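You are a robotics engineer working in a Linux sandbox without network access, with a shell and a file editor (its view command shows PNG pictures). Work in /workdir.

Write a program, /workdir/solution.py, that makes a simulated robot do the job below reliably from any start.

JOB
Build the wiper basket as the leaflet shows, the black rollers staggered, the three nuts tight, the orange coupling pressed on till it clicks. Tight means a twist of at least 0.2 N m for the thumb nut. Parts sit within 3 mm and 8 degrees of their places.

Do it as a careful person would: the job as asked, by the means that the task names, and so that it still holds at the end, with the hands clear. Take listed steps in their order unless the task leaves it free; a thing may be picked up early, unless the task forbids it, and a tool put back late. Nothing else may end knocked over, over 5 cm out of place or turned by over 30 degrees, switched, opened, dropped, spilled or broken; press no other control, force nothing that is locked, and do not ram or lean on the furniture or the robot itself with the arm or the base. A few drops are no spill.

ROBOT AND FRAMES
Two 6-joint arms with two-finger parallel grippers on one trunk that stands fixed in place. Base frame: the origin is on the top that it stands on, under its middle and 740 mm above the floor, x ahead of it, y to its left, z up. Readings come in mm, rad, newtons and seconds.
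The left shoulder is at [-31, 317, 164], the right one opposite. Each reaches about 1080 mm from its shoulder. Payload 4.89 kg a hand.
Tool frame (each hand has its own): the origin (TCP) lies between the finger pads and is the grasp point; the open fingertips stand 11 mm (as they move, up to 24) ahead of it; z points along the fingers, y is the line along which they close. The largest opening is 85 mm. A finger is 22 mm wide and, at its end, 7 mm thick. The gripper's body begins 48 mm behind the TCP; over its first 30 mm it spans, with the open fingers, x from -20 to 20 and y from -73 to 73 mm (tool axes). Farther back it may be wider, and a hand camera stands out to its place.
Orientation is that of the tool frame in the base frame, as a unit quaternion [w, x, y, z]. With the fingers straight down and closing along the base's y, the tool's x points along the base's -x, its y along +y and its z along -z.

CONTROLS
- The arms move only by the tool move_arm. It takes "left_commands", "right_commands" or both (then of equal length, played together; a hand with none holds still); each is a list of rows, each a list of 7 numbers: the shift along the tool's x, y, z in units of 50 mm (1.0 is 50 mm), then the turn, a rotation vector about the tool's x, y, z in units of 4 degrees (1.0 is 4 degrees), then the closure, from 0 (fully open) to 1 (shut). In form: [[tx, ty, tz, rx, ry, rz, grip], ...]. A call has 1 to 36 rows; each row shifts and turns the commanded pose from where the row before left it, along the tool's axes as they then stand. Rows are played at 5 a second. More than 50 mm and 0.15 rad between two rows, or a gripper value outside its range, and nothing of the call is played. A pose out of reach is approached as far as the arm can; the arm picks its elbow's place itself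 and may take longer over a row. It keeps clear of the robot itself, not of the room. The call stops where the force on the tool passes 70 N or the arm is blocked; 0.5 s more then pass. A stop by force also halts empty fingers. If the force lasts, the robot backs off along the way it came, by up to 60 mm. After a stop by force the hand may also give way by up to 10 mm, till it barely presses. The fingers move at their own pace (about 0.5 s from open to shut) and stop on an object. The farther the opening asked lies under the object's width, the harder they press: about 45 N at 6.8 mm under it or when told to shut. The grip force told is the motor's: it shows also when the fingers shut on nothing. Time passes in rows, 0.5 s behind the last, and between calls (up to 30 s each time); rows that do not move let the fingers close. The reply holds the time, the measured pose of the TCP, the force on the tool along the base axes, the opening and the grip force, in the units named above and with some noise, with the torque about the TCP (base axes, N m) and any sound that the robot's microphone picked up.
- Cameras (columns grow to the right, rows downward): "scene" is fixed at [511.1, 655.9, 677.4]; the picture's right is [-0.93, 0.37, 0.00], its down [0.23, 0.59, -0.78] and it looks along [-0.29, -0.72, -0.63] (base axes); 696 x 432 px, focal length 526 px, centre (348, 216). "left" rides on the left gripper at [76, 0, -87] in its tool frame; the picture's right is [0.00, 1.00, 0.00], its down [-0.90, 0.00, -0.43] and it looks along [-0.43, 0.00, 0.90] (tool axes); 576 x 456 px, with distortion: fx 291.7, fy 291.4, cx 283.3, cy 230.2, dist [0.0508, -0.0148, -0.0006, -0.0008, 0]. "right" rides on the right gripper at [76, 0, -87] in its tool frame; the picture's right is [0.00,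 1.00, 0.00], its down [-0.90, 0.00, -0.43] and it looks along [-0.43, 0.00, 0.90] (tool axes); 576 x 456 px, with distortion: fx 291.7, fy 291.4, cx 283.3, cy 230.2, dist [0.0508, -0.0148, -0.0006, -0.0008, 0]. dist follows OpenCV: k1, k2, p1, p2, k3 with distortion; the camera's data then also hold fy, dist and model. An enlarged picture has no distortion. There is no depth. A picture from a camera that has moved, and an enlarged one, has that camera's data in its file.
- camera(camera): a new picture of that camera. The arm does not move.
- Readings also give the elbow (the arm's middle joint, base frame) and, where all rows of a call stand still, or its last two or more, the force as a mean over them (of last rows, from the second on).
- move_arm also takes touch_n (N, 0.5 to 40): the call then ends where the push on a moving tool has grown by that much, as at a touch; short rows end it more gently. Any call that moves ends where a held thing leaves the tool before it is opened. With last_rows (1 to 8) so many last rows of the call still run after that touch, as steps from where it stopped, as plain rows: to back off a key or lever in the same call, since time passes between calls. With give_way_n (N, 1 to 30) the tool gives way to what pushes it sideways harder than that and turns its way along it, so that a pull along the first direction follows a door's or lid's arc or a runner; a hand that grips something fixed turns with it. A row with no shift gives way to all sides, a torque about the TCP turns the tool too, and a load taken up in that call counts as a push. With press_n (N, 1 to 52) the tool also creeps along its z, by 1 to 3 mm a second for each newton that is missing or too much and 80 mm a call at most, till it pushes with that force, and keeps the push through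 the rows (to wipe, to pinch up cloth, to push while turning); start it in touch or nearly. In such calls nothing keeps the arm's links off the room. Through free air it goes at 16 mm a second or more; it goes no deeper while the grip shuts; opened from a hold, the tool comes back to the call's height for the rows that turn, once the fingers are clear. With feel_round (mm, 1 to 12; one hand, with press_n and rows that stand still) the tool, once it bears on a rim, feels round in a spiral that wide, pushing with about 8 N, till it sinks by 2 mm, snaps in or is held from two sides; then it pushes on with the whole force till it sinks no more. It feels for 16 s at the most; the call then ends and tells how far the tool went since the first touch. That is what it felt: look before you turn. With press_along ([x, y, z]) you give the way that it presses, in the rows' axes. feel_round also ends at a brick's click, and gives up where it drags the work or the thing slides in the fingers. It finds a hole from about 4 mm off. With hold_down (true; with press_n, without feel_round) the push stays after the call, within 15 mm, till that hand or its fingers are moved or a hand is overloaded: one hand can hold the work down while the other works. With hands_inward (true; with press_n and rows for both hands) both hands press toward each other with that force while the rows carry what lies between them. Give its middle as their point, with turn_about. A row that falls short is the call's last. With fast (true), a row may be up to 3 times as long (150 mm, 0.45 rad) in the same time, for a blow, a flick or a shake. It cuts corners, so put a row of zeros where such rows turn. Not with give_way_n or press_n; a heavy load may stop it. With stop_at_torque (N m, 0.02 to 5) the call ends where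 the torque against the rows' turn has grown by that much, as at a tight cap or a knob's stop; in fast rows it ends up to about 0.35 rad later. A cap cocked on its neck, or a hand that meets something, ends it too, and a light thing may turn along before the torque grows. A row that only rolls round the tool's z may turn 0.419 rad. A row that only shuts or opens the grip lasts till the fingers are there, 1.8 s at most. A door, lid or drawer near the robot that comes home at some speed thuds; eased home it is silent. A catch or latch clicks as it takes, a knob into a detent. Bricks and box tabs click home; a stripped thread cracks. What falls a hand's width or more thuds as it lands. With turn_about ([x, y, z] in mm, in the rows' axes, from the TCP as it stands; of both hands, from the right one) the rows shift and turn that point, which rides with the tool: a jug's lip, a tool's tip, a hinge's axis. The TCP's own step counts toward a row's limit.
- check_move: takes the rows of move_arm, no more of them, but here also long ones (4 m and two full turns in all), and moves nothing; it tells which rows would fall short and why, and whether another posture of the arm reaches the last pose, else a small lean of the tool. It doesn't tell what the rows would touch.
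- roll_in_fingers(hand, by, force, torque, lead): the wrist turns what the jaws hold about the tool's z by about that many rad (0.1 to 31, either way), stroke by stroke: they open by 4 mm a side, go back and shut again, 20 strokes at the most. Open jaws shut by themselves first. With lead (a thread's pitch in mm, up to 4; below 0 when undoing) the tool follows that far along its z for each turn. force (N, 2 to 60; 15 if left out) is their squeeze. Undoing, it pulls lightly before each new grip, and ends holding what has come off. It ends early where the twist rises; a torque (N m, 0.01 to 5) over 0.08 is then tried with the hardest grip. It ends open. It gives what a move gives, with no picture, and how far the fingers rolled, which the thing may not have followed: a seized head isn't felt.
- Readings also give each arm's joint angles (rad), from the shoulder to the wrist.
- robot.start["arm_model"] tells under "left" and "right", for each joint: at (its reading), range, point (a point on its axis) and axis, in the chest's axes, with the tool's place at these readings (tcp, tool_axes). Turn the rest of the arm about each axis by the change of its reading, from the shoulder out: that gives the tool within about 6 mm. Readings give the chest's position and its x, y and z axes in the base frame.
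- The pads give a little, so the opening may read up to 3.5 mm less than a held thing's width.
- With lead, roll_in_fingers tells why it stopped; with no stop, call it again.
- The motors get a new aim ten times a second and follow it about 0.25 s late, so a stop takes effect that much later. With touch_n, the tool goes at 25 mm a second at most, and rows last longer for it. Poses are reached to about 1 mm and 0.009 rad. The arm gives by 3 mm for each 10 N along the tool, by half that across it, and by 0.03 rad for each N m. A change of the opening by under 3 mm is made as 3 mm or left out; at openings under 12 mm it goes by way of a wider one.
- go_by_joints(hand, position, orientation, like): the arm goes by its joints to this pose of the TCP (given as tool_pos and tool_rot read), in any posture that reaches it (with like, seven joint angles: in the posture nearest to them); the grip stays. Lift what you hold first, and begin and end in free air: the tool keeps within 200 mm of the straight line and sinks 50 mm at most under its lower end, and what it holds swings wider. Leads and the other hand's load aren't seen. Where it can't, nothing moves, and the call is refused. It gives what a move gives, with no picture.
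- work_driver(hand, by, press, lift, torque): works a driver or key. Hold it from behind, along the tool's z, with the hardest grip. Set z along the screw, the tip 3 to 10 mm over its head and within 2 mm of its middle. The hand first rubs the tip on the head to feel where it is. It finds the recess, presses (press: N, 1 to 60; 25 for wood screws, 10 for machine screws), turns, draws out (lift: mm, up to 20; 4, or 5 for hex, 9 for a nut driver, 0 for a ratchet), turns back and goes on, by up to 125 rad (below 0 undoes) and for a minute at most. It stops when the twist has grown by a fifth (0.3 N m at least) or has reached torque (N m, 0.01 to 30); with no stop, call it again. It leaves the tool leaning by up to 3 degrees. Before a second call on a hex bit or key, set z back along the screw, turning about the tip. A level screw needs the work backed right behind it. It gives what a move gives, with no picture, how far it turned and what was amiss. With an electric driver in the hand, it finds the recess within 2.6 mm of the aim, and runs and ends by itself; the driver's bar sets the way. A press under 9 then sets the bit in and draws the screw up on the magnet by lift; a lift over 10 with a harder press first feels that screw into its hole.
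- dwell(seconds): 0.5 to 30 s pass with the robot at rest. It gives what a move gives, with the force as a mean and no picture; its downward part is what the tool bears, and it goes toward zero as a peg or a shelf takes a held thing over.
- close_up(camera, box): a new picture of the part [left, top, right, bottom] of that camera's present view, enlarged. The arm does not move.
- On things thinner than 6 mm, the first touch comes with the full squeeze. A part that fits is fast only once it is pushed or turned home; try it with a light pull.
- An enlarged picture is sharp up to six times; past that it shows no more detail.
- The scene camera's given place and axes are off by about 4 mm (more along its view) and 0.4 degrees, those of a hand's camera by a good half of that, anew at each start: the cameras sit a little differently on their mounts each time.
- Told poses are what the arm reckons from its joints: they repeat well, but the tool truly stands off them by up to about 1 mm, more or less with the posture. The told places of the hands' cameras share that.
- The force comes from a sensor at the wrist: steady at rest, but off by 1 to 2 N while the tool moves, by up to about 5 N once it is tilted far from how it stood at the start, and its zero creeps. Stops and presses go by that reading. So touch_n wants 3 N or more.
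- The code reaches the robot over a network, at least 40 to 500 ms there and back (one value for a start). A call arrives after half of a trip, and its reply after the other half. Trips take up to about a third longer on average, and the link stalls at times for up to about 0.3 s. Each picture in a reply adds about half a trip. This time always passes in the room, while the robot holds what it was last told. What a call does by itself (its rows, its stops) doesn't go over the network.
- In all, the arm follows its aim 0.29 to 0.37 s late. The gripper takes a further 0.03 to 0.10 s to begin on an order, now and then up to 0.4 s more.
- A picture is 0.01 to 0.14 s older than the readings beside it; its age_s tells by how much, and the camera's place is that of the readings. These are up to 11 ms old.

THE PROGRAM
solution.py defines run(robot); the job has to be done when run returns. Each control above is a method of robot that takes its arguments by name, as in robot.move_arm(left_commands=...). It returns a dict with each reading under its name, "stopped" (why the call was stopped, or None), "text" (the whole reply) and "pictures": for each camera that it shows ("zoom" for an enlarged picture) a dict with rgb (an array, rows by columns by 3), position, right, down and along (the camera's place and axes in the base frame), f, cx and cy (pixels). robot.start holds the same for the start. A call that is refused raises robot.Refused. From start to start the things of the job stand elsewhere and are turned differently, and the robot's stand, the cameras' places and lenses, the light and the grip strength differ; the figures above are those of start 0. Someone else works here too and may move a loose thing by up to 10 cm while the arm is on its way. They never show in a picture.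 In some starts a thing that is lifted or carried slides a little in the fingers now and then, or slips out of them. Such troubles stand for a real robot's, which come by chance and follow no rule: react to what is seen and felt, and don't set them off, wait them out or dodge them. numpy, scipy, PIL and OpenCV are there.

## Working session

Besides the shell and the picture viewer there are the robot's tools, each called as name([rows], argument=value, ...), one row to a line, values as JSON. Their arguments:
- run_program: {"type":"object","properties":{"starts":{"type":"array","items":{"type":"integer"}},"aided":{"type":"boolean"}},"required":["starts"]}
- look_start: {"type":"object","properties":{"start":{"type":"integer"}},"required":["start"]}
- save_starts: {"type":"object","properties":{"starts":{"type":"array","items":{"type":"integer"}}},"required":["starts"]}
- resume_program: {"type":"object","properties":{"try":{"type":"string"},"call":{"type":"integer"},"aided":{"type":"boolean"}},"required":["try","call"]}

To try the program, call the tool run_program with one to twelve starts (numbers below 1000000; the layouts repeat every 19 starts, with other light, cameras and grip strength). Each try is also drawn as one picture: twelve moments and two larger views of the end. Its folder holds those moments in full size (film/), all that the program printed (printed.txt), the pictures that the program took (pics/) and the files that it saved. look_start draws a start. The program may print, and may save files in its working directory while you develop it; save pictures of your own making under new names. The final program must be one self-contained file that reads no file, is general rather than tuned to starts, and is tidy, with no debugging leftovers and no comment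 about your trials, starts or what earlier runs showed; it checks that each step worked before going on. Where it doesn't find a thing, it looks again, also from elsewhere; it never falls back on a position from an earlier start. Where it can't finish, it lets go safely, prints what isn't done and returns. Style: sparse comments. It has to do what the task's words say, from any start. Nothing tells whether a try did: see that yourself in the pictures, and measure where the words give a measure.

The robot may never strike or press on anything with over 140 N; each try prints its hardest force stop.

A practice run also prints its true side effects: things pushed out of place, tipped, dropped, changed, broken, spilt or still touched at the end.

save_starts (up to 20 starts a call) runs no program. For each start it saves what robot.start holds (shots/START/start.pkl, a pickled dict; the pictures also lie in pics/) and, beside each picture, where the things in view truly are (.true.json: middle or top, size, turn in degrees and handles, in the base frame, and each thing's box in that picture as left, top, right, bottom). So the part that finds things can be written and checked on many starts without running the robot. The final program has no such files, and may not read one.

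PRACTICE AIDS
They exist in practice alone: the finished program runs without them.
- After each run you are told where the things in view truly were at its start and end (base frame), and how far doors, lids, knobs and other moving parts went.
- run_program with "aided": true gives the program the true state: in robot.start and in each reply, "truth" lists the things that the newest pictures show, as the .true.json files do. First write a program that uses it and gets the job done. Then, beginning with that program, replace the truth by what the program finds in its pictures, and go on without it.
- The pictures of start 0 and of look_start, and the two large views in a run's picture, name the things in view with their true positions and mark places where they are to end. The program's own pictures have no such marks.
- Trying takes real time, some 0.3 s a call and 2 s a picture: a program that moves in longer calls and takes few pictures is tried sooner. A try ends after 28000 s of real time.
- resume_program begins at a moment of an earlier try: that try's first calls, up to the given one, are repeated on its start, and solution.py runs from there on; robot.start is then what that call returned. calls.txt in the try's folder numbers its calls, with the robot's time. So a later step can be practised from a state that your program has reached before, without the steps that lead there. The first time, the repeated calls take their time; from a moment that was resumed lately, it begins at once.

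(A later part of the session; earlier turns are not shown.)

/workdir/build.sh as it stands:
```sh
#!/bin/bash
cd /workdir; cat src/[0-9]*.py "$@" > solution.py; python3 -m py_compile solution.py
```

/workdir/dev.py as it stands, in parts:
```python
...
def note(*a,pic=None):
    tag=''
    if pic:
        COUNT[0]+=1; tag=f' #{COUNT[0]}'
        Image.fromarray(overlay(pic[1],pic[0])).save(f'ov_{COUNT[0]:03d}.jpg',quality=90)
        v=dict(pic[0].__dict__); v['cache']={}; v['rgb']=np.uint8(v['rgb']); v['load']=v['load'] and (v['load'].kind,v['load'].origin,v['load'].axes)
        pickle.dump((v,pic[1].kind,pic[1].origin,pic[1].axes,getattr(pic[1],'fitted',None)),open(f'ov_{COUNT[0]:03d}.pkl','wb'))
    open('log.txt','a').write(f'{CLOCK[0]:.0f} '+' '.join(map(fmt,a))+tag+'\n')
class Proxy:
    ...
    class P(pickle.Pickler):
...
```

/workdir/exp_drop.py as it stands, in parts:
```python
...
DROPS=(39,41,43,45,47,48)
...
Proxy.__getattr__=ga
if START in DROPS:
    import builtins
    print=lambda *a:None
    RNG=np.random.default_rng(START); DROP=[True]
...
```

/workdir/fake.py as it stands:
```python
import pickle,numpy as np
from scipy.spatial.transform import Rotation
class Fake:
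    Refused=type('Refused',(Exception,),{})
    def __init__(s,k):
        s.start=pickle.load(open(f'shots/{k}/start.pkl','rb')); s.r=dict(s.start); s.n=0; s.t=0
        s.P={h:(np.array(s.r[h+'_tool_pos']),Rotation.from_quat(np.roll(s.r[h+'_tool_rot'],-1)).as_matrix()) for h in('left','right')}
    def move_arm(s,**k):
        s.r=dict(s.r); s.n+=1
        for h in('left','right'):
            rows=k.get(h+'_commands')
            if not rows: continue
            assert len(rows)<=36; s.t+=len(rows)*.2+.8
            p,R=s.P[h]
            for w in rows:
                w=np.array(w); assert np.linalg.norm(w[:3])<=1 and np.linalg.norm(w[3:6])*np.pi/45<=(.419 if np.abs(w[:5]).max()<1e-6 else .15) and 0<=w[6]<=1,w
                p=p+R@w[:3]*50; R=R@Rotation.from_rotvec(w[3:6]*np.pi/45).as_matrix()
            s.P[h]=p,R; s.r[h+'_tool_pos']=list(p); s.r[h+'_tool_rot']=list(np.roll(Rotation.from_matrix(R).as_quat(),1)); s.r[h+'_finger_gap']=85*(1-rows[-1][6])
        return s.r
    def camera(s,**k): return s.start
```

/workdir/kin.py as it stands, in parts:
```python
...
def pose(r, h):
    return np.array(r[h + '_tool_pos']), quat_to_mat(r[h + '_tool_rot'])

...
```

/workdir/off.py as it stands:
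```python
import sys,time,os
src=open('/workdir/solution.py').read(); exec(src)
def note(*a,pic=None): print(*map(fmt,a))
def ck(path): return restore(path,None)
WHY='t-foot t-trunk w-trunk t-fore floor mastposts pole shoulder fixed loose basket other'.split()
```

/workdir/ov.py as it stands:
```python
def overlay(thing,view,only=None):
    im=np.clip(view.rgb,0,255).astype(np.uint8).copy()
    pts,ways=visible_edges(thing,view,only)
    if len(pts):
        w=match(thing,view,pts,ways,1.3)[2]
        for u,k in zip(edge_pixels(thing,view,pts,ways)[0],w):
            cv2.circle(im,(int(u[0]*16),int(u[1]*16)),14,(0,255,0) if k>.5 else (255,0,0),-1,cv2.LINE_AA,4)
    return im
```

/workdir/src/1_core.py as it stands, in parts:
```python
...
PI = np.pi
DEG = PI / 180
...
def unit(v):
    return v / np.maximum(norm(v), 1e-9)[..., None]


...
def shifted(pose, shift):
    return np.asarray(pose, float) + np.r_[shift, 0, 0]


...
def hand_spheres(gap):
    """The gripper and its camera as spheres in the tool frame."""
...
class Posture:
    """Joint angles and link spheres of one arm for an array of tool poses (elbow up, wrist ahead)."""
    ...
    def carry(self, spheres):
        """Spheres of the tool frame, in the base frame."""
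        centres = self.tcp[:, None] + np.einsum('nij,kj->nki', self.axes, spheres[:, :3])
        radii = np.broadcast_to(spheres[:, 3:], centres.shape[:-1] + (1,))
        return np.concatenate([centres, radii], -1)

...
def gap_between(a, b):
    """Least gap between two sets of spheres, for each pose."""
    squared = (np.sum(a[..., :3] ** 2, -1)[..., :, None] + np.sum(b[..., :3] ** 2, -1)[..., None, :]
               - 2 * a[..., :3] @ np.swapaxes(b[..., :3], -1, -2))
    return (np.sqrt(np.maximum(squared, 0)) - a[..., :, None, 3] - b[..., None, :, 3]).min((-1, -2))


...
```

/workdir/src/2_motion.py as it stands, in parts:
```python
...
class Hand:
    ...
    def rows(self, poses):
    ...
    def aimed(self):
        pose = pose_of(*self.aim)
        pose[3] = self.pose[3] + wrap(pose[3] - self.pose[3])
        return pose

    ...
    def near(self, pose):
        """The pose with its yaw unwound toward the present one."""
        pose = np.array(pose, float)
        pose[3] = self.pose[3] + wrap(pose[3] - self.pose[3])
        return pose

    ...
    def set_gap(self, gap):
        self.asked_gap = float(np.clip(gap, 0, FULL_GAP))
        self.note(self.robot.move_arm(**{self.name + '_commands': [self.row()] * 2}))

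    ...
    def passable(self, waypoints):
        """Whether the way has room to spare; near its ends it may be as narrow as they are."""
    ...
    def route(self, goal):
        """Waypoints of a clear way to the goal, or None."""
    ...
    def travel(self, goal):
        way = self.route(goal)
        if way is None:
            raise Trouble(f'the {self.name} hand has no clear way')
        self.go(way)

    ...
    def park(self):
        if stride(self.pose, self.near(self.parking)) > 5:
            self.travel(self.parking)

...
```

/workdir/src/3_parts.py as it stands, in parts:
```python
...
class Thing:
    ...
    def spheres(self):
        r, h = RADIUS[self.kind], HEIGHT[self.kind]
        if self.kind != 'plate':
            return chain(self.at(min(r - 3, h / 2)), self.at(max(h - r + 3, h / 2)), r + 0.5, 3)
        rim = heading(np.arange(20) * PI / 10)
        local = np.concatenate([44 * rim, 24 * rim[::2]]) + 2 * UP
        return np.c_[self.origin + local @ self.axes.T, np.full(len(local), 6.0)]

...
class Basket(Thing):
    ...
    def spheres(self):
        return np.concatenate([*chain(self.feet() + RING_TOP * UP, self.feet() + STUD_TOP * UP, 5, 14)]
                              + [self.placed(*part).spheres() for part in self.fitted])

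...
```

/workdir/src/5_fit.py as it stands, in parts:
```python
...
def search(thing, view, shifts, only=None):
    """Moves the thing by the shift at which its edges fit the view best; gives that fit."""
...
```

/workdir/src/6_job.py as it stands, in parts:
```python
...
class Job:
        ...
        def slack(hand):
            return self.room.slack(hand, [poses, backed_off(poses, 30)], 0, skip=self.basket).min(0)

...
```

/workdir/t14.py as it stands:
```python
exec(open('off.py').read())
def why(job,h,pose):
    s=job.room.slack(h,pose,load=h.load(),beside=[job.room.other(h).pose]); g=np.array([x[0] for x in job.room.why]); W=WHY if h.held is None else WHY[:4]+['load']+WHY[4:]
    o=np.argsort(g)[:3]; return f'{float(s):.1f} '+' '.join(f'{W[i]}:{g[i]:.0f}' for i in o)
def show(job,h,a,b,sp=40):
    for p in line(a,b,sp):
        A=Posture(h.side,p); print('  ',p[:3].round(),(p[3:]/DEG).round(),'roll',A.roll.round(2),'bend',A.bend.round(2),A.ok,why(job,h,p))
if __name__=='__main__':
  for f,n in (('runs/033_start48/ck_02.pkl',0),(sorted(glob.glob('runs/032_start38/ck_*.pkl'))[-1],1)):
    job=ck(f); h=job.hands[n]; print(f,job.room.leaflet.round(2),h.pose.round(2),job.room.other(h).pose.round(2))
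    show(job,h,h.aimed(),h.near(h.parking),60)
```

```bash
cd /workdir; ./build.sh dev.py; sed -n '79,84p' runs/032_start41/calls.txt | cut -c1-260; echo; sed -n '482,486p' runs/032_start45/calls.txt | cut -c1-260;  cat > t15.py <<'EOF'
exec(open('t14.py').read().split("if __name__")[0])
job=ck('runs/032_start41/ck_04.pkl'); h=job.hands[1]; print(job.room.leaflet.round(2),h.pose.round(2))
way=[h.aimed()]+h.route(h.parking); print(np.round(way,2))
job2=ck('runs/032_start41/ck_05.pkl'); h2=job2.hands[1]; print(h2.pose.round(2),h2.reply['text'][:900]); print(why(job2,h2,h2.pose))
for a,b in zip(way,way[1:]): show(job,h,a,b,80)
exec(open('exp_drop.py').read().replace('START in DROPS:','1:').replace('print=lambda *a:None',''))
job=ck('runs/032_start45/ck_29.pkl'); h=job.hands[1]; print(h.pose.round(2),h.aimed().round(2),h.reply['text'][:700],why(job,h,h.pose))
EOF
sed -i '1a Job.drill=None' t15.py; OMP_NUM_THREADS=1 python3 t15.py
```

```text
79 236.4 s close_up
80 238.6 s move_arm
81 244.7 s move_arm
82 246.9 s move_arm
83 248.6 s move_arm
84 252.9 s move_arm

482 1250.8 s move_arm
483 1253.0 s move_arm
484 1255.2 s move_arm
485 1256.4 s move_arm
486 1257.6 s move_arm
[-106.     24.      3.14 -330.  ] [163.5  110.2  194.4   -3.14  -0.  ]
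[[ 163.81  111.34  195.04   -3.14   -0.  ]
 [ 300.   -440.    330.     -3.14    0.  ]]
[242.4  165.7  126.5   -0.52  -0.35] clock: 244.7
left_tool_pos: [300.5, 439.1, 330.4]
left_tool_rot: [0.0, -0.001, 1.0, 0.002]
left_contact_force: [0.4, -0.3, 0.6]
left_wrist_torque: [0.04, 0.04, 0.01]
left_finger_gap: 85.2
left_gripper_force: 0.1
left_joint angles: [-0.665, -0.723, 0.0, 2.063, 1.342, 1.574, -0.665]
left_elbow: [-157.1, 241.2, 483.0]
right_tool_pos: [242.4, 165.7, 126.5]
right_tool_rot: [0.044, 0.951, -0.255, 0.168]
right_contact_force: [-0.1, 1.1, 0.0]
right_wrist_torque: [-0.16, -0.04, -0.02]
right_finger_gap: 42.7
right_gripper_force: 0.0
right_joint angles: [1.183, 0.438, 0.0, 1.641, 2.028, 1.916, -1.424]
right_elbow: [120.9, -251.0, 548.9]
right hand out of reach, approached as far as the arm can: row 26 (row 26: the arm would meet the other arm; short by 14.0 mm and 0.0 rad)
right joints allow a turn about the tool's z of: [2.618, -1.571]
chest position: [-0.2, -0.1, 164.2]
chest axes: [[1.0, 0.0, 0.
10.9 basket:30 t-fore:50 loose:77
   [164. 111. 195.] [-180.   -0.] roll [1.13] bend [1.81] [ True] 29.8 basket:30 t-fore:62 pole:101
   [181.  42. 212.] [-180.   -0.] roll [1.03] bend [1.94] [ True] 55.5 basket:56 t-fore:62 pole:94
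   [198. -26. 229.] [-180.   -0.] roll [0.91] bend [2.05] [ True] 62.3 t-fore:62 basket:98 pole:110
   [215. -95. 246.] [-180.   -0.] roll [0.74] bend [2.12] [ True] 62.3 t-fore:62 fixed:111 pole:152
   [ 232. -164.  263.] [-180.   -0.] roll [0.53] bend [2.17] [ True] 61.9 fixed:62 t-fore:62 w-trunk:177
   [ 249. -233.  279.] [-180.   -0.] roll [0.25] bend [2.18] [ True] 28.0 fixed:28 t-fore:62 t-trunk:149
   [ 266. -302.  296.] [-180.   -0.] roll [-0.08] bend [2.16] [ True] 26.6 fixed:27 t-fore:62 t-trunk:130
   [ 283. -371.  313.] [-180.   -0.] roll [-0.41] bend [2.12] [ True] 46.3 fixed:46 t-fore:62 pole:93
   [ 300. -440.  330.] [-180.    0.] roll [-0.67] bend [2.06] [ True] 39.3 pole:39 t-fore:62 fixed:97
[176.   139.2  126.3   -2.33  -0.35] [176.   139.2  126.3   -2.33  -0.35] clock: 1255.2
left_tool_pos: [301.0, 440.9, 329.0]
left_tool_rot: [0.002, 0.003, 1.0, 0.001]
left_contact_force: [-0.3, 0.2, 0.1]
left_wrist_torque: [-0.06, -0.02, 0.0]
left_finger_gap: 85.0
left_gripper_force: 0.0
left_joint angles: [-0.672, -0.724, 0.0, 2.068, 1.347, 1.571, -0.677]
left_elbow: [-156.1, 239.0, 482.9]
right_tool_pos: [176.0, 139.2, 126.3]
right_tool_rot: [-0.162, -0.387, 0.905, -0.07]
right_contact_force: [-1.2, -1.1, -0.8]
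right_wrist_torque: [0.14, -0.15, 0.01]
right_finger_gap: 24.8
right_gripper_force: 32.2
right_joint angles: [1.087, 0.436, 0.0, 1.562, 1.655, 1.477, 0.264]
right_elbow: [137.0, -258.1, 548.9]
right hand out of reach, approached as far as the arm can: row 16.5 t-fore:66 loose:84 basket:96
```

```bash
cd /workdir
cat > exp.py <<'EOF'

import re
START=int(os.getcwd().split('start')[-1])
def groups(side,pose,gap):
    a=Posture(side,pose); return [a.trunk[:,5:],a.forearm,a.wrist,a.carry(hand_spheres(gap))]
def _run(robot):
    job=Job(robot); room=job.room; L,R=job.hands; rng=np.random.default_rng(START)
    room.leaflet=np.array([900,0,0,1200.])
    for h in (R,L): h.park()
    for h in (R,L): h.set_gap(36)
    A,B=(L,R) if START%2 else (R,L); s=A.side
    for k,stay in enumerate([None,[200,20*s,310,s*90*DEG,55*DEG],[200,0,330,rng.uniform(-PI,PI),0],[200,20*s,310,s*rng.uniform(20,140)*DEG,40*DEG]]):
        try:
            if stay is not None: A.travel(np.array(stay,float))
        except Trouble as e: note('skip',e); continue
        GA=groups(A.side,A.pose,36); SA=np.concatenate(GA,1); n=0
        for _ in range(4000):
            p=np.r_[rng.uniform(80,330),rng.uniform(-200,300)*s if k==0 else rng.uniform(-250,120)*s,rng.uniform(100,420),rng.uniform(-PI,PI),rng.uniform(-.6,1.1)*(rng.random()<.6)]
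            p=B.near(p); d=unit(rng.normal(size=3)); P=np.array([shifted(p,d*3*i) for i in range(30)])
            if not Posture(B.side,P).ok.all(): continue
            g=gap_between(Posture(B.side,P).spheres(36),SA[0])
            if not(45<g[0]<60 and g[-1]<0): continue
            if room.slack(B,P,beside=[]).min()<8 or not B.passable([B.aimed(),p]): continue
            r=robot.check_move(**{B.name+'_commands':B.rows(P)}); m=re.search(r'row (\d+): ([^;)]*)',r['text'])
            i=int(m[1])-1 if m else 29
            G=np.array([[gap_between(a,b)[0] for a in GA] for b in groups(B.side,P[i],36)])
            o=np.argsort(G.ravel())[:3]; N='upper fore wrist tool'.split()
            note('probe',k,i,m and m[2][-12:],*[f'{N[j//4]}-{N[j%4]} {G.ravel()[j]:.0f}' for j in o]); n+=1
            if n==1 and k==0: note(r['text'][:400])
            if n==14: break
EOF
./build.sh dev.py exp.py
```

```text
(no output)
```

run_program(starts=[1,2])

```text
start 1: the program ran to its end; ended at 48 s after 63 calls; force stops 0; side effects: none; picture: runs/034_start1/film.png
truly, at the start (base frame, mm): wiper frame middle [148.0, 20.0, 73.0], turned -88.0 degrees; short roller middle [150.0, 293.0, 13.0], turned -88.0 degrees; long roller middle [257.0, 234.0, 23.0], turned -97.0 degrees; long roller middle [304.0, 104.0, 23.0], turned -74.0 degrees; long roller middle [246.0, 44.0, 23.0], turned -82.0 degrees; short roller middle [-18.0, 160.0, 13.0], turned -92.0 degrees; long roller middle [14.0, 229.0, 23.0], turned -117.0 degrees; long roller middle [165.0, 218.0, 23.0], turned -86.0 degrees; long roller middle [40.0, 96.0, 23.0], turned -110.0 degrees; short roller middle [125.0, 132.0, 13.0], turned -92.0 degrees; top plate middle [249.0, -147.0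, 20.0], turned -75.0 degrees; thumb nut middle [24.0, -89.0, 8.0], turned -109.0 degrees; thumb nut middle [4.0, -159.0, 8.0], turned -70.0 degrees; thumb nut middle [-16.0, -210.0, 8.0], turned -116.0 degrees; drive coupling middle [125.0, -160.0, 16.0], turned -117.0 degrees; leaflet middle [473.0, -106.0, 133.0], turned -92.0 degrees
truly, at the end (base frame, mm): wiper frame middle [148.0, 20.0, 73.0], turned -88.0 degrees; short roller middle [150.0, 293.0, 13.0], turned -88.0 degrees; long roller middle [257.0, 234.0, 23.0], turned -97.0 degrees; long roller middle [304.0, 104.0, 23.0], turned -74.0 degrees; long roller middle [246.0, 44.0, 23.0], turned -82.0 degrees; short roller middle [-18.0, 160.0, 13.0], turned -92.0 degrees; long roller middle [14.0, 229.0, 23.0], turned -117.0 degrees; long roller middle [165.0, 218.0, 23.0], turned -86.0 degrees; long roller middle [40.0, 96.0, 23.0], turned -110.0 degrees; short roller middle [125.0, 132.0, 13.0], turned -92.0 degrees; top plate middle [249.0, -147.0, 20.0], turned -75.0 degrees; drive coupling middle [125.0, -160.0, 16.0], turned -117.0 degrees; leaflet middle [473.0, -106.0, 133.0], turned -92.0 degrees

start 2: the program ran to its end; ended at 56 s after 63 calls; force stops 0; side effects: none; picture: runs/034_start2/film.png
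truly, at the start (base frame, mm): wiper frame middle [208.0, 20.0, 73.0], turned -108.0 degrees; long roller middle [314.0, 300.0, 23.0], turned -93.0 degrees; long roller middle [295.0, 171.0, 23.0], turned -68.0 degrees; long roller middle [216.0, 171.0, 23.0], turned -79.0 degrees; short roller middle [39.0, 268.0, 13.0], turned -110.0 degrees; long roller middle [15.0, 161.0, 23.0], turned -102.0 degrees; long roller middle [152.0, 179.0, 23.0], turned -104.0 degrees; short roller middle [96.0, 53.0, 13.0], turned -85.0 degrees; top plate middle [212.0, -176.0, 20.0], turned -86.0 degrees; thumb nut middle [100.0, -44.0, 8.0], turned -106.0 degrees; thumb nut middle [125.0, -174.0, 8.0], turned -80.0 degrees; thumb nut middle [66.0, -288.0, 8.0], turned -125.0 degrees; drive coupling middle [237.0, -309.0, 16.0], turned -114.0 degrees; leaflet middle [452.0, 27.0, 133.0], turned -90.0 degrees
truly, at the end (base frame, mm): wiper frame middle [208.0, 20.0, 73.0], turned -108.0 degrees; short roller middle [108.0, 277.0, 13.0], turned -71.0 degrees; long roller middle [314.0, 300.0, 23.0], turned -93.0 degrees; long roller middle [295.0, 171.0, 23.0], turned -68.0 degrees; long roller middle [216.0, 171.0, 23.0], turned -79.0 degrees; short roller middle [39.0, 268.0, 13.0], turned -110.0 degrees; long roller middle [204.0, 328.0, 23.0], turned -72.0 degrees; long roller middle [15.0, 161.0, 23.0], turned -102.0 degrees; long roller middle [152.0, 179.0, 23.0], turned -104.0 degrees; short roller middle [96.0, 53.0, 13.0], turned -85.0 degrees; top plate middle [212.0, -176.0, 20.0], turned -86.0 degrees; thumb nut middle [100.0, -44.0, 8.0], turned -106.0 degrees; thumb nut middle [125.0, -174.0, 8.0], turned -80.0 degrees; thumb nut middle [66.0, -288.0, 8.0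], turned -125.0 degrees; drive coupling middle [237.0, -309.0, 16.0], turned -114.0 degrees; leaflet middle [452.0, 27.0, 133.0], turned -90.0 degrees
```

```bash
cd /workdir; head -3 runs/034_start1/log.txt | cut -c1-400; cat runs/034_start[12]/log.txt | grep probe | awk '{k=$0; sub(/^[0-9]+ probe /,"",k); print k}' | python3 -c "
import sys,re,collections
R=collections.defaultdict(list)
for l in sys.stdin:
    p=re.findall(r'(\w+-\w+) (-?\d+)',l); w=l.split()
    R[p[0][0]].append((w[1]+':' if w[1] in('0','29') else '')+p[0][1]+('' if 'other' in l else '?')+(f'({p[1][0]} {p[1][1]})' if int(p[1][1])<28 else ''))
for k in sorted(R): print(k,' '.join(R[k]))
"
```

```text
9 probe 0 22 he other arm tool-upper 5 tool-fore 39 tool-wrist 99
9 right hand would fall short: row 23, 24, 25, 26, 27, 28, 29, 30 (row 23: the arm would meet the other arm; short by 4.0 mm and 0.0 rad; no clear posture reaches the last pose from here)
9 probe 0 22 he other arm tool-upper 7 wrist-upper 10 wrist-fore 50
tool-tool 29:-12?(wrist-tool 24) 29:-10? 29:-1? 29:-12? 29:-15? 29:-13? 29:-0? 29:-6? 29:-23? 29:-14?(wrist-tool 22) 29:-18? 29:-28? -5(wrist-tool -3) -6(wrist-tool 1) 29:-19? 29:-8?(wrist-wrist 6) 29:-12?(wrist-wrist 4) 29:-16? 29:-8?(wrist-wrist 24) -7(wrist-tool 11) -20(wrist-wrist -15) 29:-27?(wrist-tool 4) 29:-15? 29:-1?(tool-wrist 27) 29:-24?(wrist-tool 3) 29:-1? -23(wrist-tool -10) 29:-11? 29:-13? 29:-24? 29:-10? 29:-24?(wrist-wrist 18) 29:-10? 29:-4?(wrist-tool 26) -20(wrist-tool 18) 29:-10? 29:-18? 29:-19? 29:-9? 29:-12? 29:-16? 29:-0? 29:-7? -5(wrist-tool 16) 29:-24? 29:-5?(wrist-tool 13) 29:-17?(wrist-wrist -9) 29:-13? 29:-3?(wrist-wrist 24) 29:-24?(wrist-wrist 4) 29:-5? 29:-8? -21(wrist-tool -9) 29:-17(wrist-tool -11) 29:-5?(wrist-wrist 21) 29:-14? 29:-5?(wrist-tool 16) 29:-11?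 29:-3? 29:-10? 29:-5? 29:-3? 29:-10? 29:-27? 29:-6? 29:-2?
tool-upper 5 7(wrist-upper 10) -3 9 -11 29:-8 -15 22 20 -2 -8 11 29:-1? 4 29:-4? -13 4 24 -15 16
tool-wrist 2
wrist-tool 29:-2?(tool-tool 15) -9(tool-tool 4) -6(tool-tool 9) -7(tool-tool 11) -6(tool-tool 16) -11(tool-tool -2) -8(tool-tool 4) -15(tool-tool -0) -4(tool-tool 18) -11(tool-tool 16) -7(tool-tool -6) -5 -6(tool-tool 9) -13(tool-tool 11) -6 29:-3?(wrist-wrist 10) -7(wrist-wrist -4)
wrist-upper 2 29:-6?(tool-upper 18) -4(tool-upper 13) -19(tool-upper -1)
wrist-wrist 29:-4? -9(wrist-tool -8) 29:-8(tool-wrist 3) -14(tool-tool -1)
```

```bash
cd /workdir; for s in 40 42 44 46 49; do echo "#### $s"; awk '/ck .* nut on rod 1/{f=1} /coupling on the hub/{f=0} f' runs/032_start$s/log.txt | grep -E "pin |twists|seated|TROUBLE| touch \[|  run" | awk '/  run/{n++; last=$0; next} /twists/{ sub(/^[0-9]+ +run/,"",last); print "   runs",n,last; n=0} {print}' | sed -E 's/\.0([] ,])/\1/g' | cut -c1-170; done
```

```text
#### 40
498  touch [0 -0.3 4.1] [0.1 0.4 1] [-0.1 0 0]
520 pin left [235.2 50 66.3] [434.3 42] 4.47 42
   runs 11  [0.2 -0.2 0.2] [1.7 1.8 0.3] -10.00 25.00 -68.16 1.20
651  twists [16 6 -2 -5 -14 16 13 32] [1.4 4.1 0.6] 25.30
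662  seated 0.93
731  touch [0 -0.2 4] [0.3 0.2 0.8] [-0.1 0 -0]
756 pin left [204.9 73 49.6] [423.8 55] 7.91 0
765  pin touch [0.1 -0.2 -13.1] [-1.5 -3.7 2.5]
   runs 10  [-0.3 -0.2 -0.6] [-1.2 -1 0.3] -20.00 25.00 -373.50 18.70
879  twists [-3 -12 13 18 18 35] [1.3 4.1 0.4] 25.30
893  seated 0.95
958  touch [0.2 -0.1 4.1] [0.1 0.5 1.1] [-0 -0 -0]
983 pin left [206.1 71.2 49.3] [424.3 55] 7.95 0
992  pin touch [0.2 0.1 -12.6] [-0.8 -3.7 2.4]
   runs 10  [1 0.5 0.7] [-0.2 0.1 0.8] -24.00 25.00 -738.57 19.20
1110  twists [8 -1 -5 -5 19 31 35] [0.8 -0.2 0.6] 25.30
1124  seated 0.98
#### 42
592  touch [0.6 0.3 4.7] [-0.3 0.7 0.2] [-0 -0 0]
617 pin right [154.4 -29.9 49.3] [306.3 55] 9.59 0
626  pin touch [0.1 0 -12.6] [0.7 -3.5 -0.9]
   runs 12  [0.2 -0.4 0.3] [-0.3 1 -0.5] -20.00 26.70 -54.95 19.20
756  twists [23 30 21 30 31 35] [0 0.3 -0.4] 26.70
774  seated 0.98
805  touch [-0.3 -0 4.4] [0.1 0.8 0] [-0.1 -0 0]
830 pin right [151.4 -26.9 51.6] [297.4 45] 8.77 0
840  pin touch [-0.6 -0 -13] [-0.2 -2.8 -1.5]
   runs 12  [-0.3 -0.8 -0.1] [-0.1 0.8 -0.2] 6.00 25.70 -64.66 20.20
968  twists [2 -12 -14 25 33] [-1.1 0.3 -0.6] 25.10
982  seated 0.93
1044  touch [-0.5 0.1 3.8] [0 0.3 -0.4] [-0.1 0 -0]
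1074 pin right [150.1 -26.2 51.9] [296.8 45] 8.80 0
1084  pin touch [-0.2 -0 -13.6] [-0.2 -3.2 -0.2]
   runs 12  [-0.6 -0.2 0.1] [0.6 1.6 -0.6] -30.00 24.80 -427.27 20.80
1219  twists [10 7 10 0 -9 23 29 29 39] [-0.5 1.3 -0.4] 25.10
1233  seated 0.94
#### 44
565  touch [-0.1 -0.9 3.7] [-0.1 0 0.3] [-0 -0.1 0]
586 pin left [236.1 34.5 66.5] [441.1 42] 4.54 42
   runs 13  [-0.4 0.1 -0.2] [-0.6 1.5 -0.2] -13.00 26.80 -363.12 -0.60
732  twists [17 28 28 7 14 12 13 -1 -2 -11 20 39] [0.3 4.6 0.5] 25.20
744  seated 0.87
805  touch [0.5 -0.6 4.1] [2.7 -4.2 0.7] [-0.1 0 0]
831 pin left [235.4 33.4 66.4] [438.6 42] 4.39 42
   runs 12  [-1 0.1 -0.1] [-1.1 0.1 2.6] -28.00 24.80 -425.27 -1.30
967  twists [12 8 1 -8 20 25 32] [-3 1.6 0.4] 25.20
978  seated 0.95
1044  touch [-0 0.5 4.6] [-0.3 0.9 0.1] [-0.1 -0.1 -0]
1075 pin right [231.2 -40.2 65.6] [293.3 54] 4.69 42
   runs 12  [0.2 -0 -0.4] [-0.6 -1.6 0.1] -16.00 24.80 -425.55 0.90
1216  twists [14 11 8 4 -9 10 23 23 24 30 38] [2.6 -2 -0.3] 25.20
1228  seated 0.81
#### 46
515  touch [-0.2 0.7 4] [-0.2 -0.2 0.5] [0 -0 0]
539 pin left [226.3 56.6 66.4] [71.6 42] 4.41 42
   runs 10  [0.2 0.5 -0.4] [-0.3 0.3 0.2] -18.00 24.80 -43.88 -0.20
666  twists [15 22 27 36] [-1.4 3.7 0.2] 25.30
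678  seated 0.93
744  touch [0.2 -0.6 6.4] [-0.4 -0.6 -0.7] [0 -0.1 0]
746 TROUBLE nut on rod 2 it does not sink onto the stud
757  touch [0.5 -0.3 4.2] [0.2 0.1 0.7] [-0.1 0 0]
784 pin left [228 53.3 66.2] [435.1 42] 4.51 42
   runs 10  [0.1 0.5 -0.7] [-1.2 -0.4 -0.3] -16.00 24.80 -403.24 0.10
917  twists [14 18 20 28 35] [-5.9 1 -0.1] 25.30
930  seated 0.94
1000  touch [-0.1 0.6 4.9] [-0.3 -0.2 0.2] [0 -0.1 0]
1035 pin right [227.3 -21.7 65] [289.8 54] 4.64 42
   runs 10  [1.3 0 0.1] [1.1 1.3 1.4] -13.00 24.80 -391.86 -1.50
1184  twists [15 15 22 24 21 21 14 14 5 -1 -7 -2 19 25 41] [4.7 -2.6 0.7] 25.30
1198  seated 0.90
#### 49
544  touch [-0 0.5 4.1] [0.5 0.1 0.9] [-0.1 0.1 0]
576 pin right [138.4 -33 51.6] [301.8 45] 9.89 0
589  pin touch [0.1 -0.7 -12.9] [-0.5 0 -0.6]
   runs 13  [-0 0.6 -0.1] [-0.2 -2.3 0] -17.00 24.80 -28.89 20.60
747  twists [15 18 21 19 16 13 9 1 -7 28 31 27 44] [0.3 -1.6 0.6] 25.20
762  seated 0.94
797  touch [0.2 -0.3 3.9] [0.3 -0.9 1.1] [0.1 0.1 -0]
825 pin right [139.2 -33.2 52.1] [301.5 45] 9.86 0
833  pin touch [0.5 -0.4 -13.5] [-0.4 -0.6 -0.4]
   runs 11  [-1 -0.3 -0.2] [3.7 2.3 1.2] -16.00 24.80 -71.30 19.60
977  twists [20 16 19 13 8 2 -8 27 19 22 40] [0.9 3.3 0.9] 25.20
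992  seated 0.96
1054  touch [-0.8 -0.2 4.3] [-0.2 -1.2 1.6] [0.2 -0 0]
1079 pin right [139.1 -32 51.4] [303.1 45] 9.92 0
1087  pin touch [1.3 -0.2 -12.7] [0.5 -0.8 -0.8]
   runs 12  [-1.7 0.3 0.1] [-0.3 1.3 1.3] -30.00 24.80 -413.24 21.40
1222  twists [-10 19 20 33] [2.4 -0.1 1.2] 25.20
1236  seated 0.97
```

```bash
cd /workdir; for f in runs/03[123]_start*/log.txt; do awk -v f=${f:5:11} '/hover/{k=$4} /ready/{if(k=="plate"){r=$3" "$4; getline; h=$3" "$5" "$6" "$7; getline; b=$0; sub(/^[0-9]+ +basket/,"",b); getline; getline; if($0~/touch/) getline; d=$2" "$3" "$4" "$5; print f,r,"|",h,"|",b,"|",d}}' $f; done | cut -c1-170
```

```text
031_start19 [173.1 -0.2] | 0.90 [-0.2 -0.7 -0.9] |  0.83 [-0.0 -2.0 0.6] 0.09 [0.0 0.1] #47 | down [0.0 0.4 2.6]
031_start21 [157.9 -0.1] | 0.84 [-0.1 -1.1 -0.4] |  0.80 [-0.0 -1.5 0.1] 0.13 [0.2 0.3] #47 | ! ['head pan, tilt:
031_start25 [-171.6 -0.3] | 0.87 [0.9 0.3 -0.9] |  0.81 [-1.1 -0.2 0.8] 0.43 [0.1 -0.3] #47 | down [-0.4 -0.1 1.9]
031_start30 [162.2 -0.7] | 0.90 [-0.1 0.6 -0.2] |  0.82 [0.4 0.1 0.2] -0.05 [0.1 -0.1] #54 | down [0.2 0.1 2.3]
032_start39 [-179.7 -0.5] | 0.87 [0.5 0.9 -0.9] |  0.59 [-0.3 -0.2 0.3] -0.05 [-0.0 -0.2] #73 | held 0.87 1 [-0.5
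032_start40 [158.4 0.3] | 0.89 [0.1 0.4 -0.7] |  0.82 [0.8 2.4 0.4] -0.30 [-0.2 -0.1] #47 | down [0.1 -0.4 2.3]
032_start42 [117.0 -12.0] | 0.92 [0.1 0.7 -1.0] |  0.82 [1.9 2.0 -0.1] 0.25 [0.2 -0.2] #49 | down [-0.5 0.3 2.5]
032_start44 [-170.1 0.1] | 0.78 [-0.1 0.3 -0.7] |  0.78 [-1.9 1.0 -0.2] -0.37 [0.0 0.1] #49 | down [0.2 -0.0 2.1]
032_start45 [-179.8 -0.3] | 0.85 [1.0 -0.6 -1.3] |  0.61 [0.2 0.3 -0.7] 0.34 [-0.2 -0.1] #72 | held 0.87 1 [0.1
032_start46 [147.3 -0.1] | 0.87 [0.3 0.6 -1.2] |  0.81 [0.9 1.6 0.4] 0.19 [-0.1 0.0] #47 | down [-0.1 0.3 3.6]
032_start47 [-160.4 -0.1] | 0.82 [0.6 0.4 -0.7] |  0.62 [-0.5 -0.8 1.9] -0.98 [-0.1 -0.3] #78 | held 0.83 1 [0.2
032_start48 [170.2 -12.7] | 0.90 [-0.0 0.5 -1.1] |  0.23 [-0.3 -1.9 0.4] -66.63 [-0.3 -0.6] #69 | === ck 24 call
032_start48 [-180.0 -13.1] | 0.89 [0.0 0.2 -0.3] |  0.27 [-0.1 3.0 -2.5] -46.45 [0.1 1.0] #72 | === ck 26 call
032_start48 [160.2 -0.6] | 0.91 [0.4 -0.7 -0.7] |  0.55 [-0.4 -0.3 0.2] 0.36 [-0.3 -0.0] #77 | held 0.93 1 [-0.4
032_start49 [-162.5 -0.3] | 0.86 [0.8 -0.7 -1.1] |  0.82 [0.9 -1.6 -0.4] -0.40 [-0.0 -0.0] #47 | down [0.1 -0.0 3.9]
033_start38 [173.2 -0.1] | 0.88 [0.2 -0.2 -1.0] |  0.80 [2.1 -0.2 0.3] 0.03 [-0.0 0.0] #11 | down [-0.3 -0.4 3.3]
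033_start39 [167.9 -0.1] | 0.87 [0.5 0.2 -0.5] |  0.79 [-0.6 0.5 0.1] 0.02 [-0.0 -0.1] #11 | down [-0.3 0.1 3.0]
033_start40 [158.8 0.3] | 0.87 [0.4 0.6 -0.4] |  0.82 [0.2 1.7 -0.1] -0.29 [-0.0 -0.1] #11 | down [0.2 0.3 3.1]
033_start41 [-174.7 -12.4] | 0.93 [0.9 -1.2 -0.6] |  0.88 [0.4 0.3 -0.3] 0.17 [0.0 0.1] #13 | down [-0.8 -0.3 3.5]
033_start42 [-135.4 12.0] | 0.81 [1.0 0.1 -1.2] |  0.81 [-0.1 -0.4 0.5] 0.06 [0.0 -0.1] #13 | down [0.5 0.1 3.6]
033_start43 [-155.6 -0.2] | 0.79 [0.4 0.5 -1.5] |  0.79 [-1.8 1.6 0.5] -0.36 [0.1 -0.0] #11 | down [0.2 -0.1 3.6]
033_start44 [-170.0 0.2] | 0.77 [-0.0 0.3 -0.4] |  0.78 [-1.4 0.8 0.1] -0.41 [0.1 0.1] #11 | down [-0.2 -0.2 2.9]
033_start45 [-120.7 -0.1] | 0.90 [1.4 -0.5 -1.3] |  0.83 [0.8 -2.1 0.2] -0.07 [-0.1 0.0] #11 | down [0.1 -0.3 3.5]
033_start46 [148.4 0.1] | 0.88 [0.8 0.4 -0.8] |  0.82 [0.8 1.4 0.2] 0.10 [-0.0 0.0] #11 | down [-0.5 0.0 3.2]
033_start47 [-150.8 0.0] | 0.82 [0.1 0.5 -0.6] |  0.80 [-1.3 0.5 0.1] 0.08 [0.0 0.0] #11 | down [-0.2 -0.4 3.1]
033_start49 [-163.2 0.0] | 0.86 [0.6 -0.7 -0.8] |  0.80 [1.4 -1.0 0.1] -0.48 [-0.0 0.0] #11 | down [0.1 -0.4 3.3]
```

```bash
cd /workdir; for s in 42 39; do grep -B3 -A5 "did not find its grip" runs/032_start$s/log.txt | cut -c1-330; done; grep -B8 -A6 "has slipped" runs/032_start47/log.txt | cut -c1-150; cat tplan.py t3.py
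```

```text
254 hover right short roller [300.0 -170.0] [-170.0 0.0] 24.63
254  seen 0.95 [0.5 -0.1 0.0] [0.0 0.0 1.0] #25
260  gap 0.00 [0.2 -0.0 -0.0]
263 TROUBLE short roller on rod 2 in layer 2 the right hand did not find its grip
263 === ck 6 call 107/107 LOCATE
270  basket 0.87 [-0.1 -0.5 -0.4] 0.03 [-0.2 0.0] #26
336 things plat 78,210 0.86; long 173,-301 0.78; nut 221,247 0.78; coup 161,339 0.77; long 130,-234 0.71; shor 271,-251 0.71; nut 326,222 0.71; shor 251,-151 0.71; long 53,-194 0.70; nut 306,119 0.42;
336 === ck 7 call 126/126 short roller on rod 2 in layer 2
355 hover right short roller [251.0 -151.0] [-180.0 0.0] 24.63
116 hover left short roller [123.8 133.0] [-110.0 0.0] 15.11
116  seen 0.87 [1.3 -0.8 0.0] [0.0 0.0 1.0] #9
122  gap 0.00 [0.1 0.0 0.7]
126 TROUBLE short roller on rod 1 in layer 1 the left hand did not find its grip
126 === ck 2 call 41/41 LOCATE
134  basket 0.85 [-0.1 0.1 -0.5] 0.24 [-0.0 -0.2] #10
167 things long 246,45 0.92; plat 249,-144 0.92; long 164,220 0.91; long 39,97 0.91; long 257,236 0.90; long 305,106 0.89; shor 209,93 0.86; long 13,230 0.85; coup 126,-159 0.82; nut -15,-210 LYING 0.82; shor -17,159 0.76; shor 150,293 0.74; nut 10,-157 LYING 0.63; nut 25,-88 0.48;
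167 === ck 3 call 57/57 short roller on rod 1 in layer 1
185 hover left short roller [209.0 93.0] [170.0 0.0] 11.91
415 things plat 277,-26 0.93; coup 268,-139 0.89; long 252,135 0.88; nut -6,-243 0.87; long 240,83 0.87; long 105,288 0.86; long 270,243 0.85; shor 10
415 === ck 9 call 164/164 long roller on rod 2 in layer 1
430 hover left long roller [239.6 83.0] [-120.0 0.0] 16.50
430  seen 0.87 [-0.0 -0.6 0.0] [0.0 0.0 1.0] #35
437  gap 25.50 [-0.2 0.1 -0.0]
441    ! move_arm stopped in row 7 (left hand): the held thing left the tool; the commanded pose is now the measured one
441    ! ['heard: thud']
441 TRUTH long roller [244.0, 95.0, 13.0] 68.00 90
442 TROUBLE long roller on rod 2 in layer 1 the long roller has slipped out of the fingers
442 === ck 10 call 174/174 LOCATE
447  basket 0.79 [-0.1 0.0 -0.1] -0.37 [-0.0 0.0] #36
447  shown 0.19
447  basket 0.91 [-0.1 0.0 0.1] -0.39 [-0.1 0.0] #37
452  basket 0.68 [0.1 0.4 0.0] 0.48 [0.1 0.0] #38
452  shown 0.14
# offline: planning only, vision stubbed by the truth
import sys,json,glob,time,io,traceback
from multiprocessing import Pool
exec(open('/workdir/solution.py').read().split('\nimport pickle, os')[0])
from fake import Fake
KIND={'wiper frame':'frame','short roller':'short roller','long roller':'long roller','top plate':'plate','thumb nut':'nut','drive coupling':'coupling'}
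def truth(k):
    T={}
    for f in glob.glob(f'shots/{k}/pics/*.true.json')+glob.glob(f'runs/007_start{k}/pics/*.true.json'):
        for t in json.load(open(f))['things']: T[t['name'],tuple(t['centre'])]=t
    return list(T.values())
def setup(k):
    job=Job(Fake(k)); T=truth(k)
    for t in T:
        c=np.array(t['centre']); 
        if t['name']=='leaflet':
            b=(t['yaw']+90)*DEG; job.room.leaflet=np.r_[(c-96*heading(b))[:2],b,625 if c[0]>0 else -290]
        elif t['name']=='wiper frame': job.basket=job.room.basket=Basket(c*[1,1,0]); job.basket.axes=turn((t['yaw']-90)*DEG*UP)
        elif t['name'] in KIND: job.room.things.append(Thing(KIND[t['name']],c*[1,1,0],turn((t['yaw']-90)*DEG*UP)))
    if job.room.leaflet is None: job.room.leaflet=np.r_[-100,0,PI,-290] 
    return job
exec(open('tplan.py').read())
import types
LOG=[]
def note(*a,pic=None):
    if a[0] in('hover','aside','pin','plans','TROUBLE'): LOG.append(a)
def checkpoint(job):
    name,step,*a=job.todo[0]
    kind={'fit_roller':a and a[0],'fit_plate':'plate','fit_nut':'nut','fit_coupling':'coupling'}.get(step.__name__)
    if kind and not job.holder() and not any(t.kind==kind for t in job.room.things): job.room.things.append(Thing(kind,[300,job.side_of(kind)*200 or 200,0]))
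measure=refine=search=share_shown=lambda *a,**k:0.8
Hand.look=lambda s,p=None:types.SimpleNamespace(load=None)
def hd(s,f): pass
Hand.hold_down=hd
def gr(s,w): s.set_gap(0); s.gap=w
Hand.grip=gr
Job.run_down=Job.tighten=lambda s,h,sw:None
_note=Hand.note
def nt(s,r):
    _note(s,r)
    if s.gap<1 and getattr(s,'picking',0) or getattr(s,'held',None): s.gap=24
Hand.note=nt
_pick=Job.pick
def pick(s,h,*a):
    h.picking=1; _pick(s,h,*a); h.picking=0
Job.pick=pick
TRIES=1
LEAF={0:[-98,-104,3.28,-330],3:[-106,28,3.07,-330],4:[-70,36,3.1,-280],11:[-114,16,3.1,-335]}
def one(k):
    LOG.clear(); job=setup(k); t=time.time(); err=''; job.lost=False
    if k in LEAF: job.room.leaflet=np.array(LEAF[k],float)
    try:
        for h in sorted(job.hands,key=lambda h:-abs(h.pose[1])): h.park()
        for h in job.hands:
            P=job.viewpoints(h,185); err+=f'{len(P)}@{P[0,2]:.0f} '
            for p in P[np.round(np.linspace(0.08, 0.92, 4) * (len(P) - 1)).astype(int)]: h.travel(p)
            h.park()
        job.work()
    except Exception as e: err+=traceback.format_exc()[-400:]
    err+=str([a[1:] for a in LOG if a[0]=='TROUBLE'] or '')
    br=' '.join(f'{a[1][0]}{a[3][1]:.0f}/{a[4]:.0f}{"pg"[a[5]>0]}' for a in LOG if a[0]=='pin')
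    return f"{k:2d} left {len(job.todo)} asides {sum(a[0]=='aside' for a in LOG)} {br} sim {job.robot.t:.0f} cpu {time.time()-t:.0f} {err}"
for o in Pool(2).imap(one,[int(a) for a in sys.argv[1:]] or range(19)): print(o,flush=True)
```

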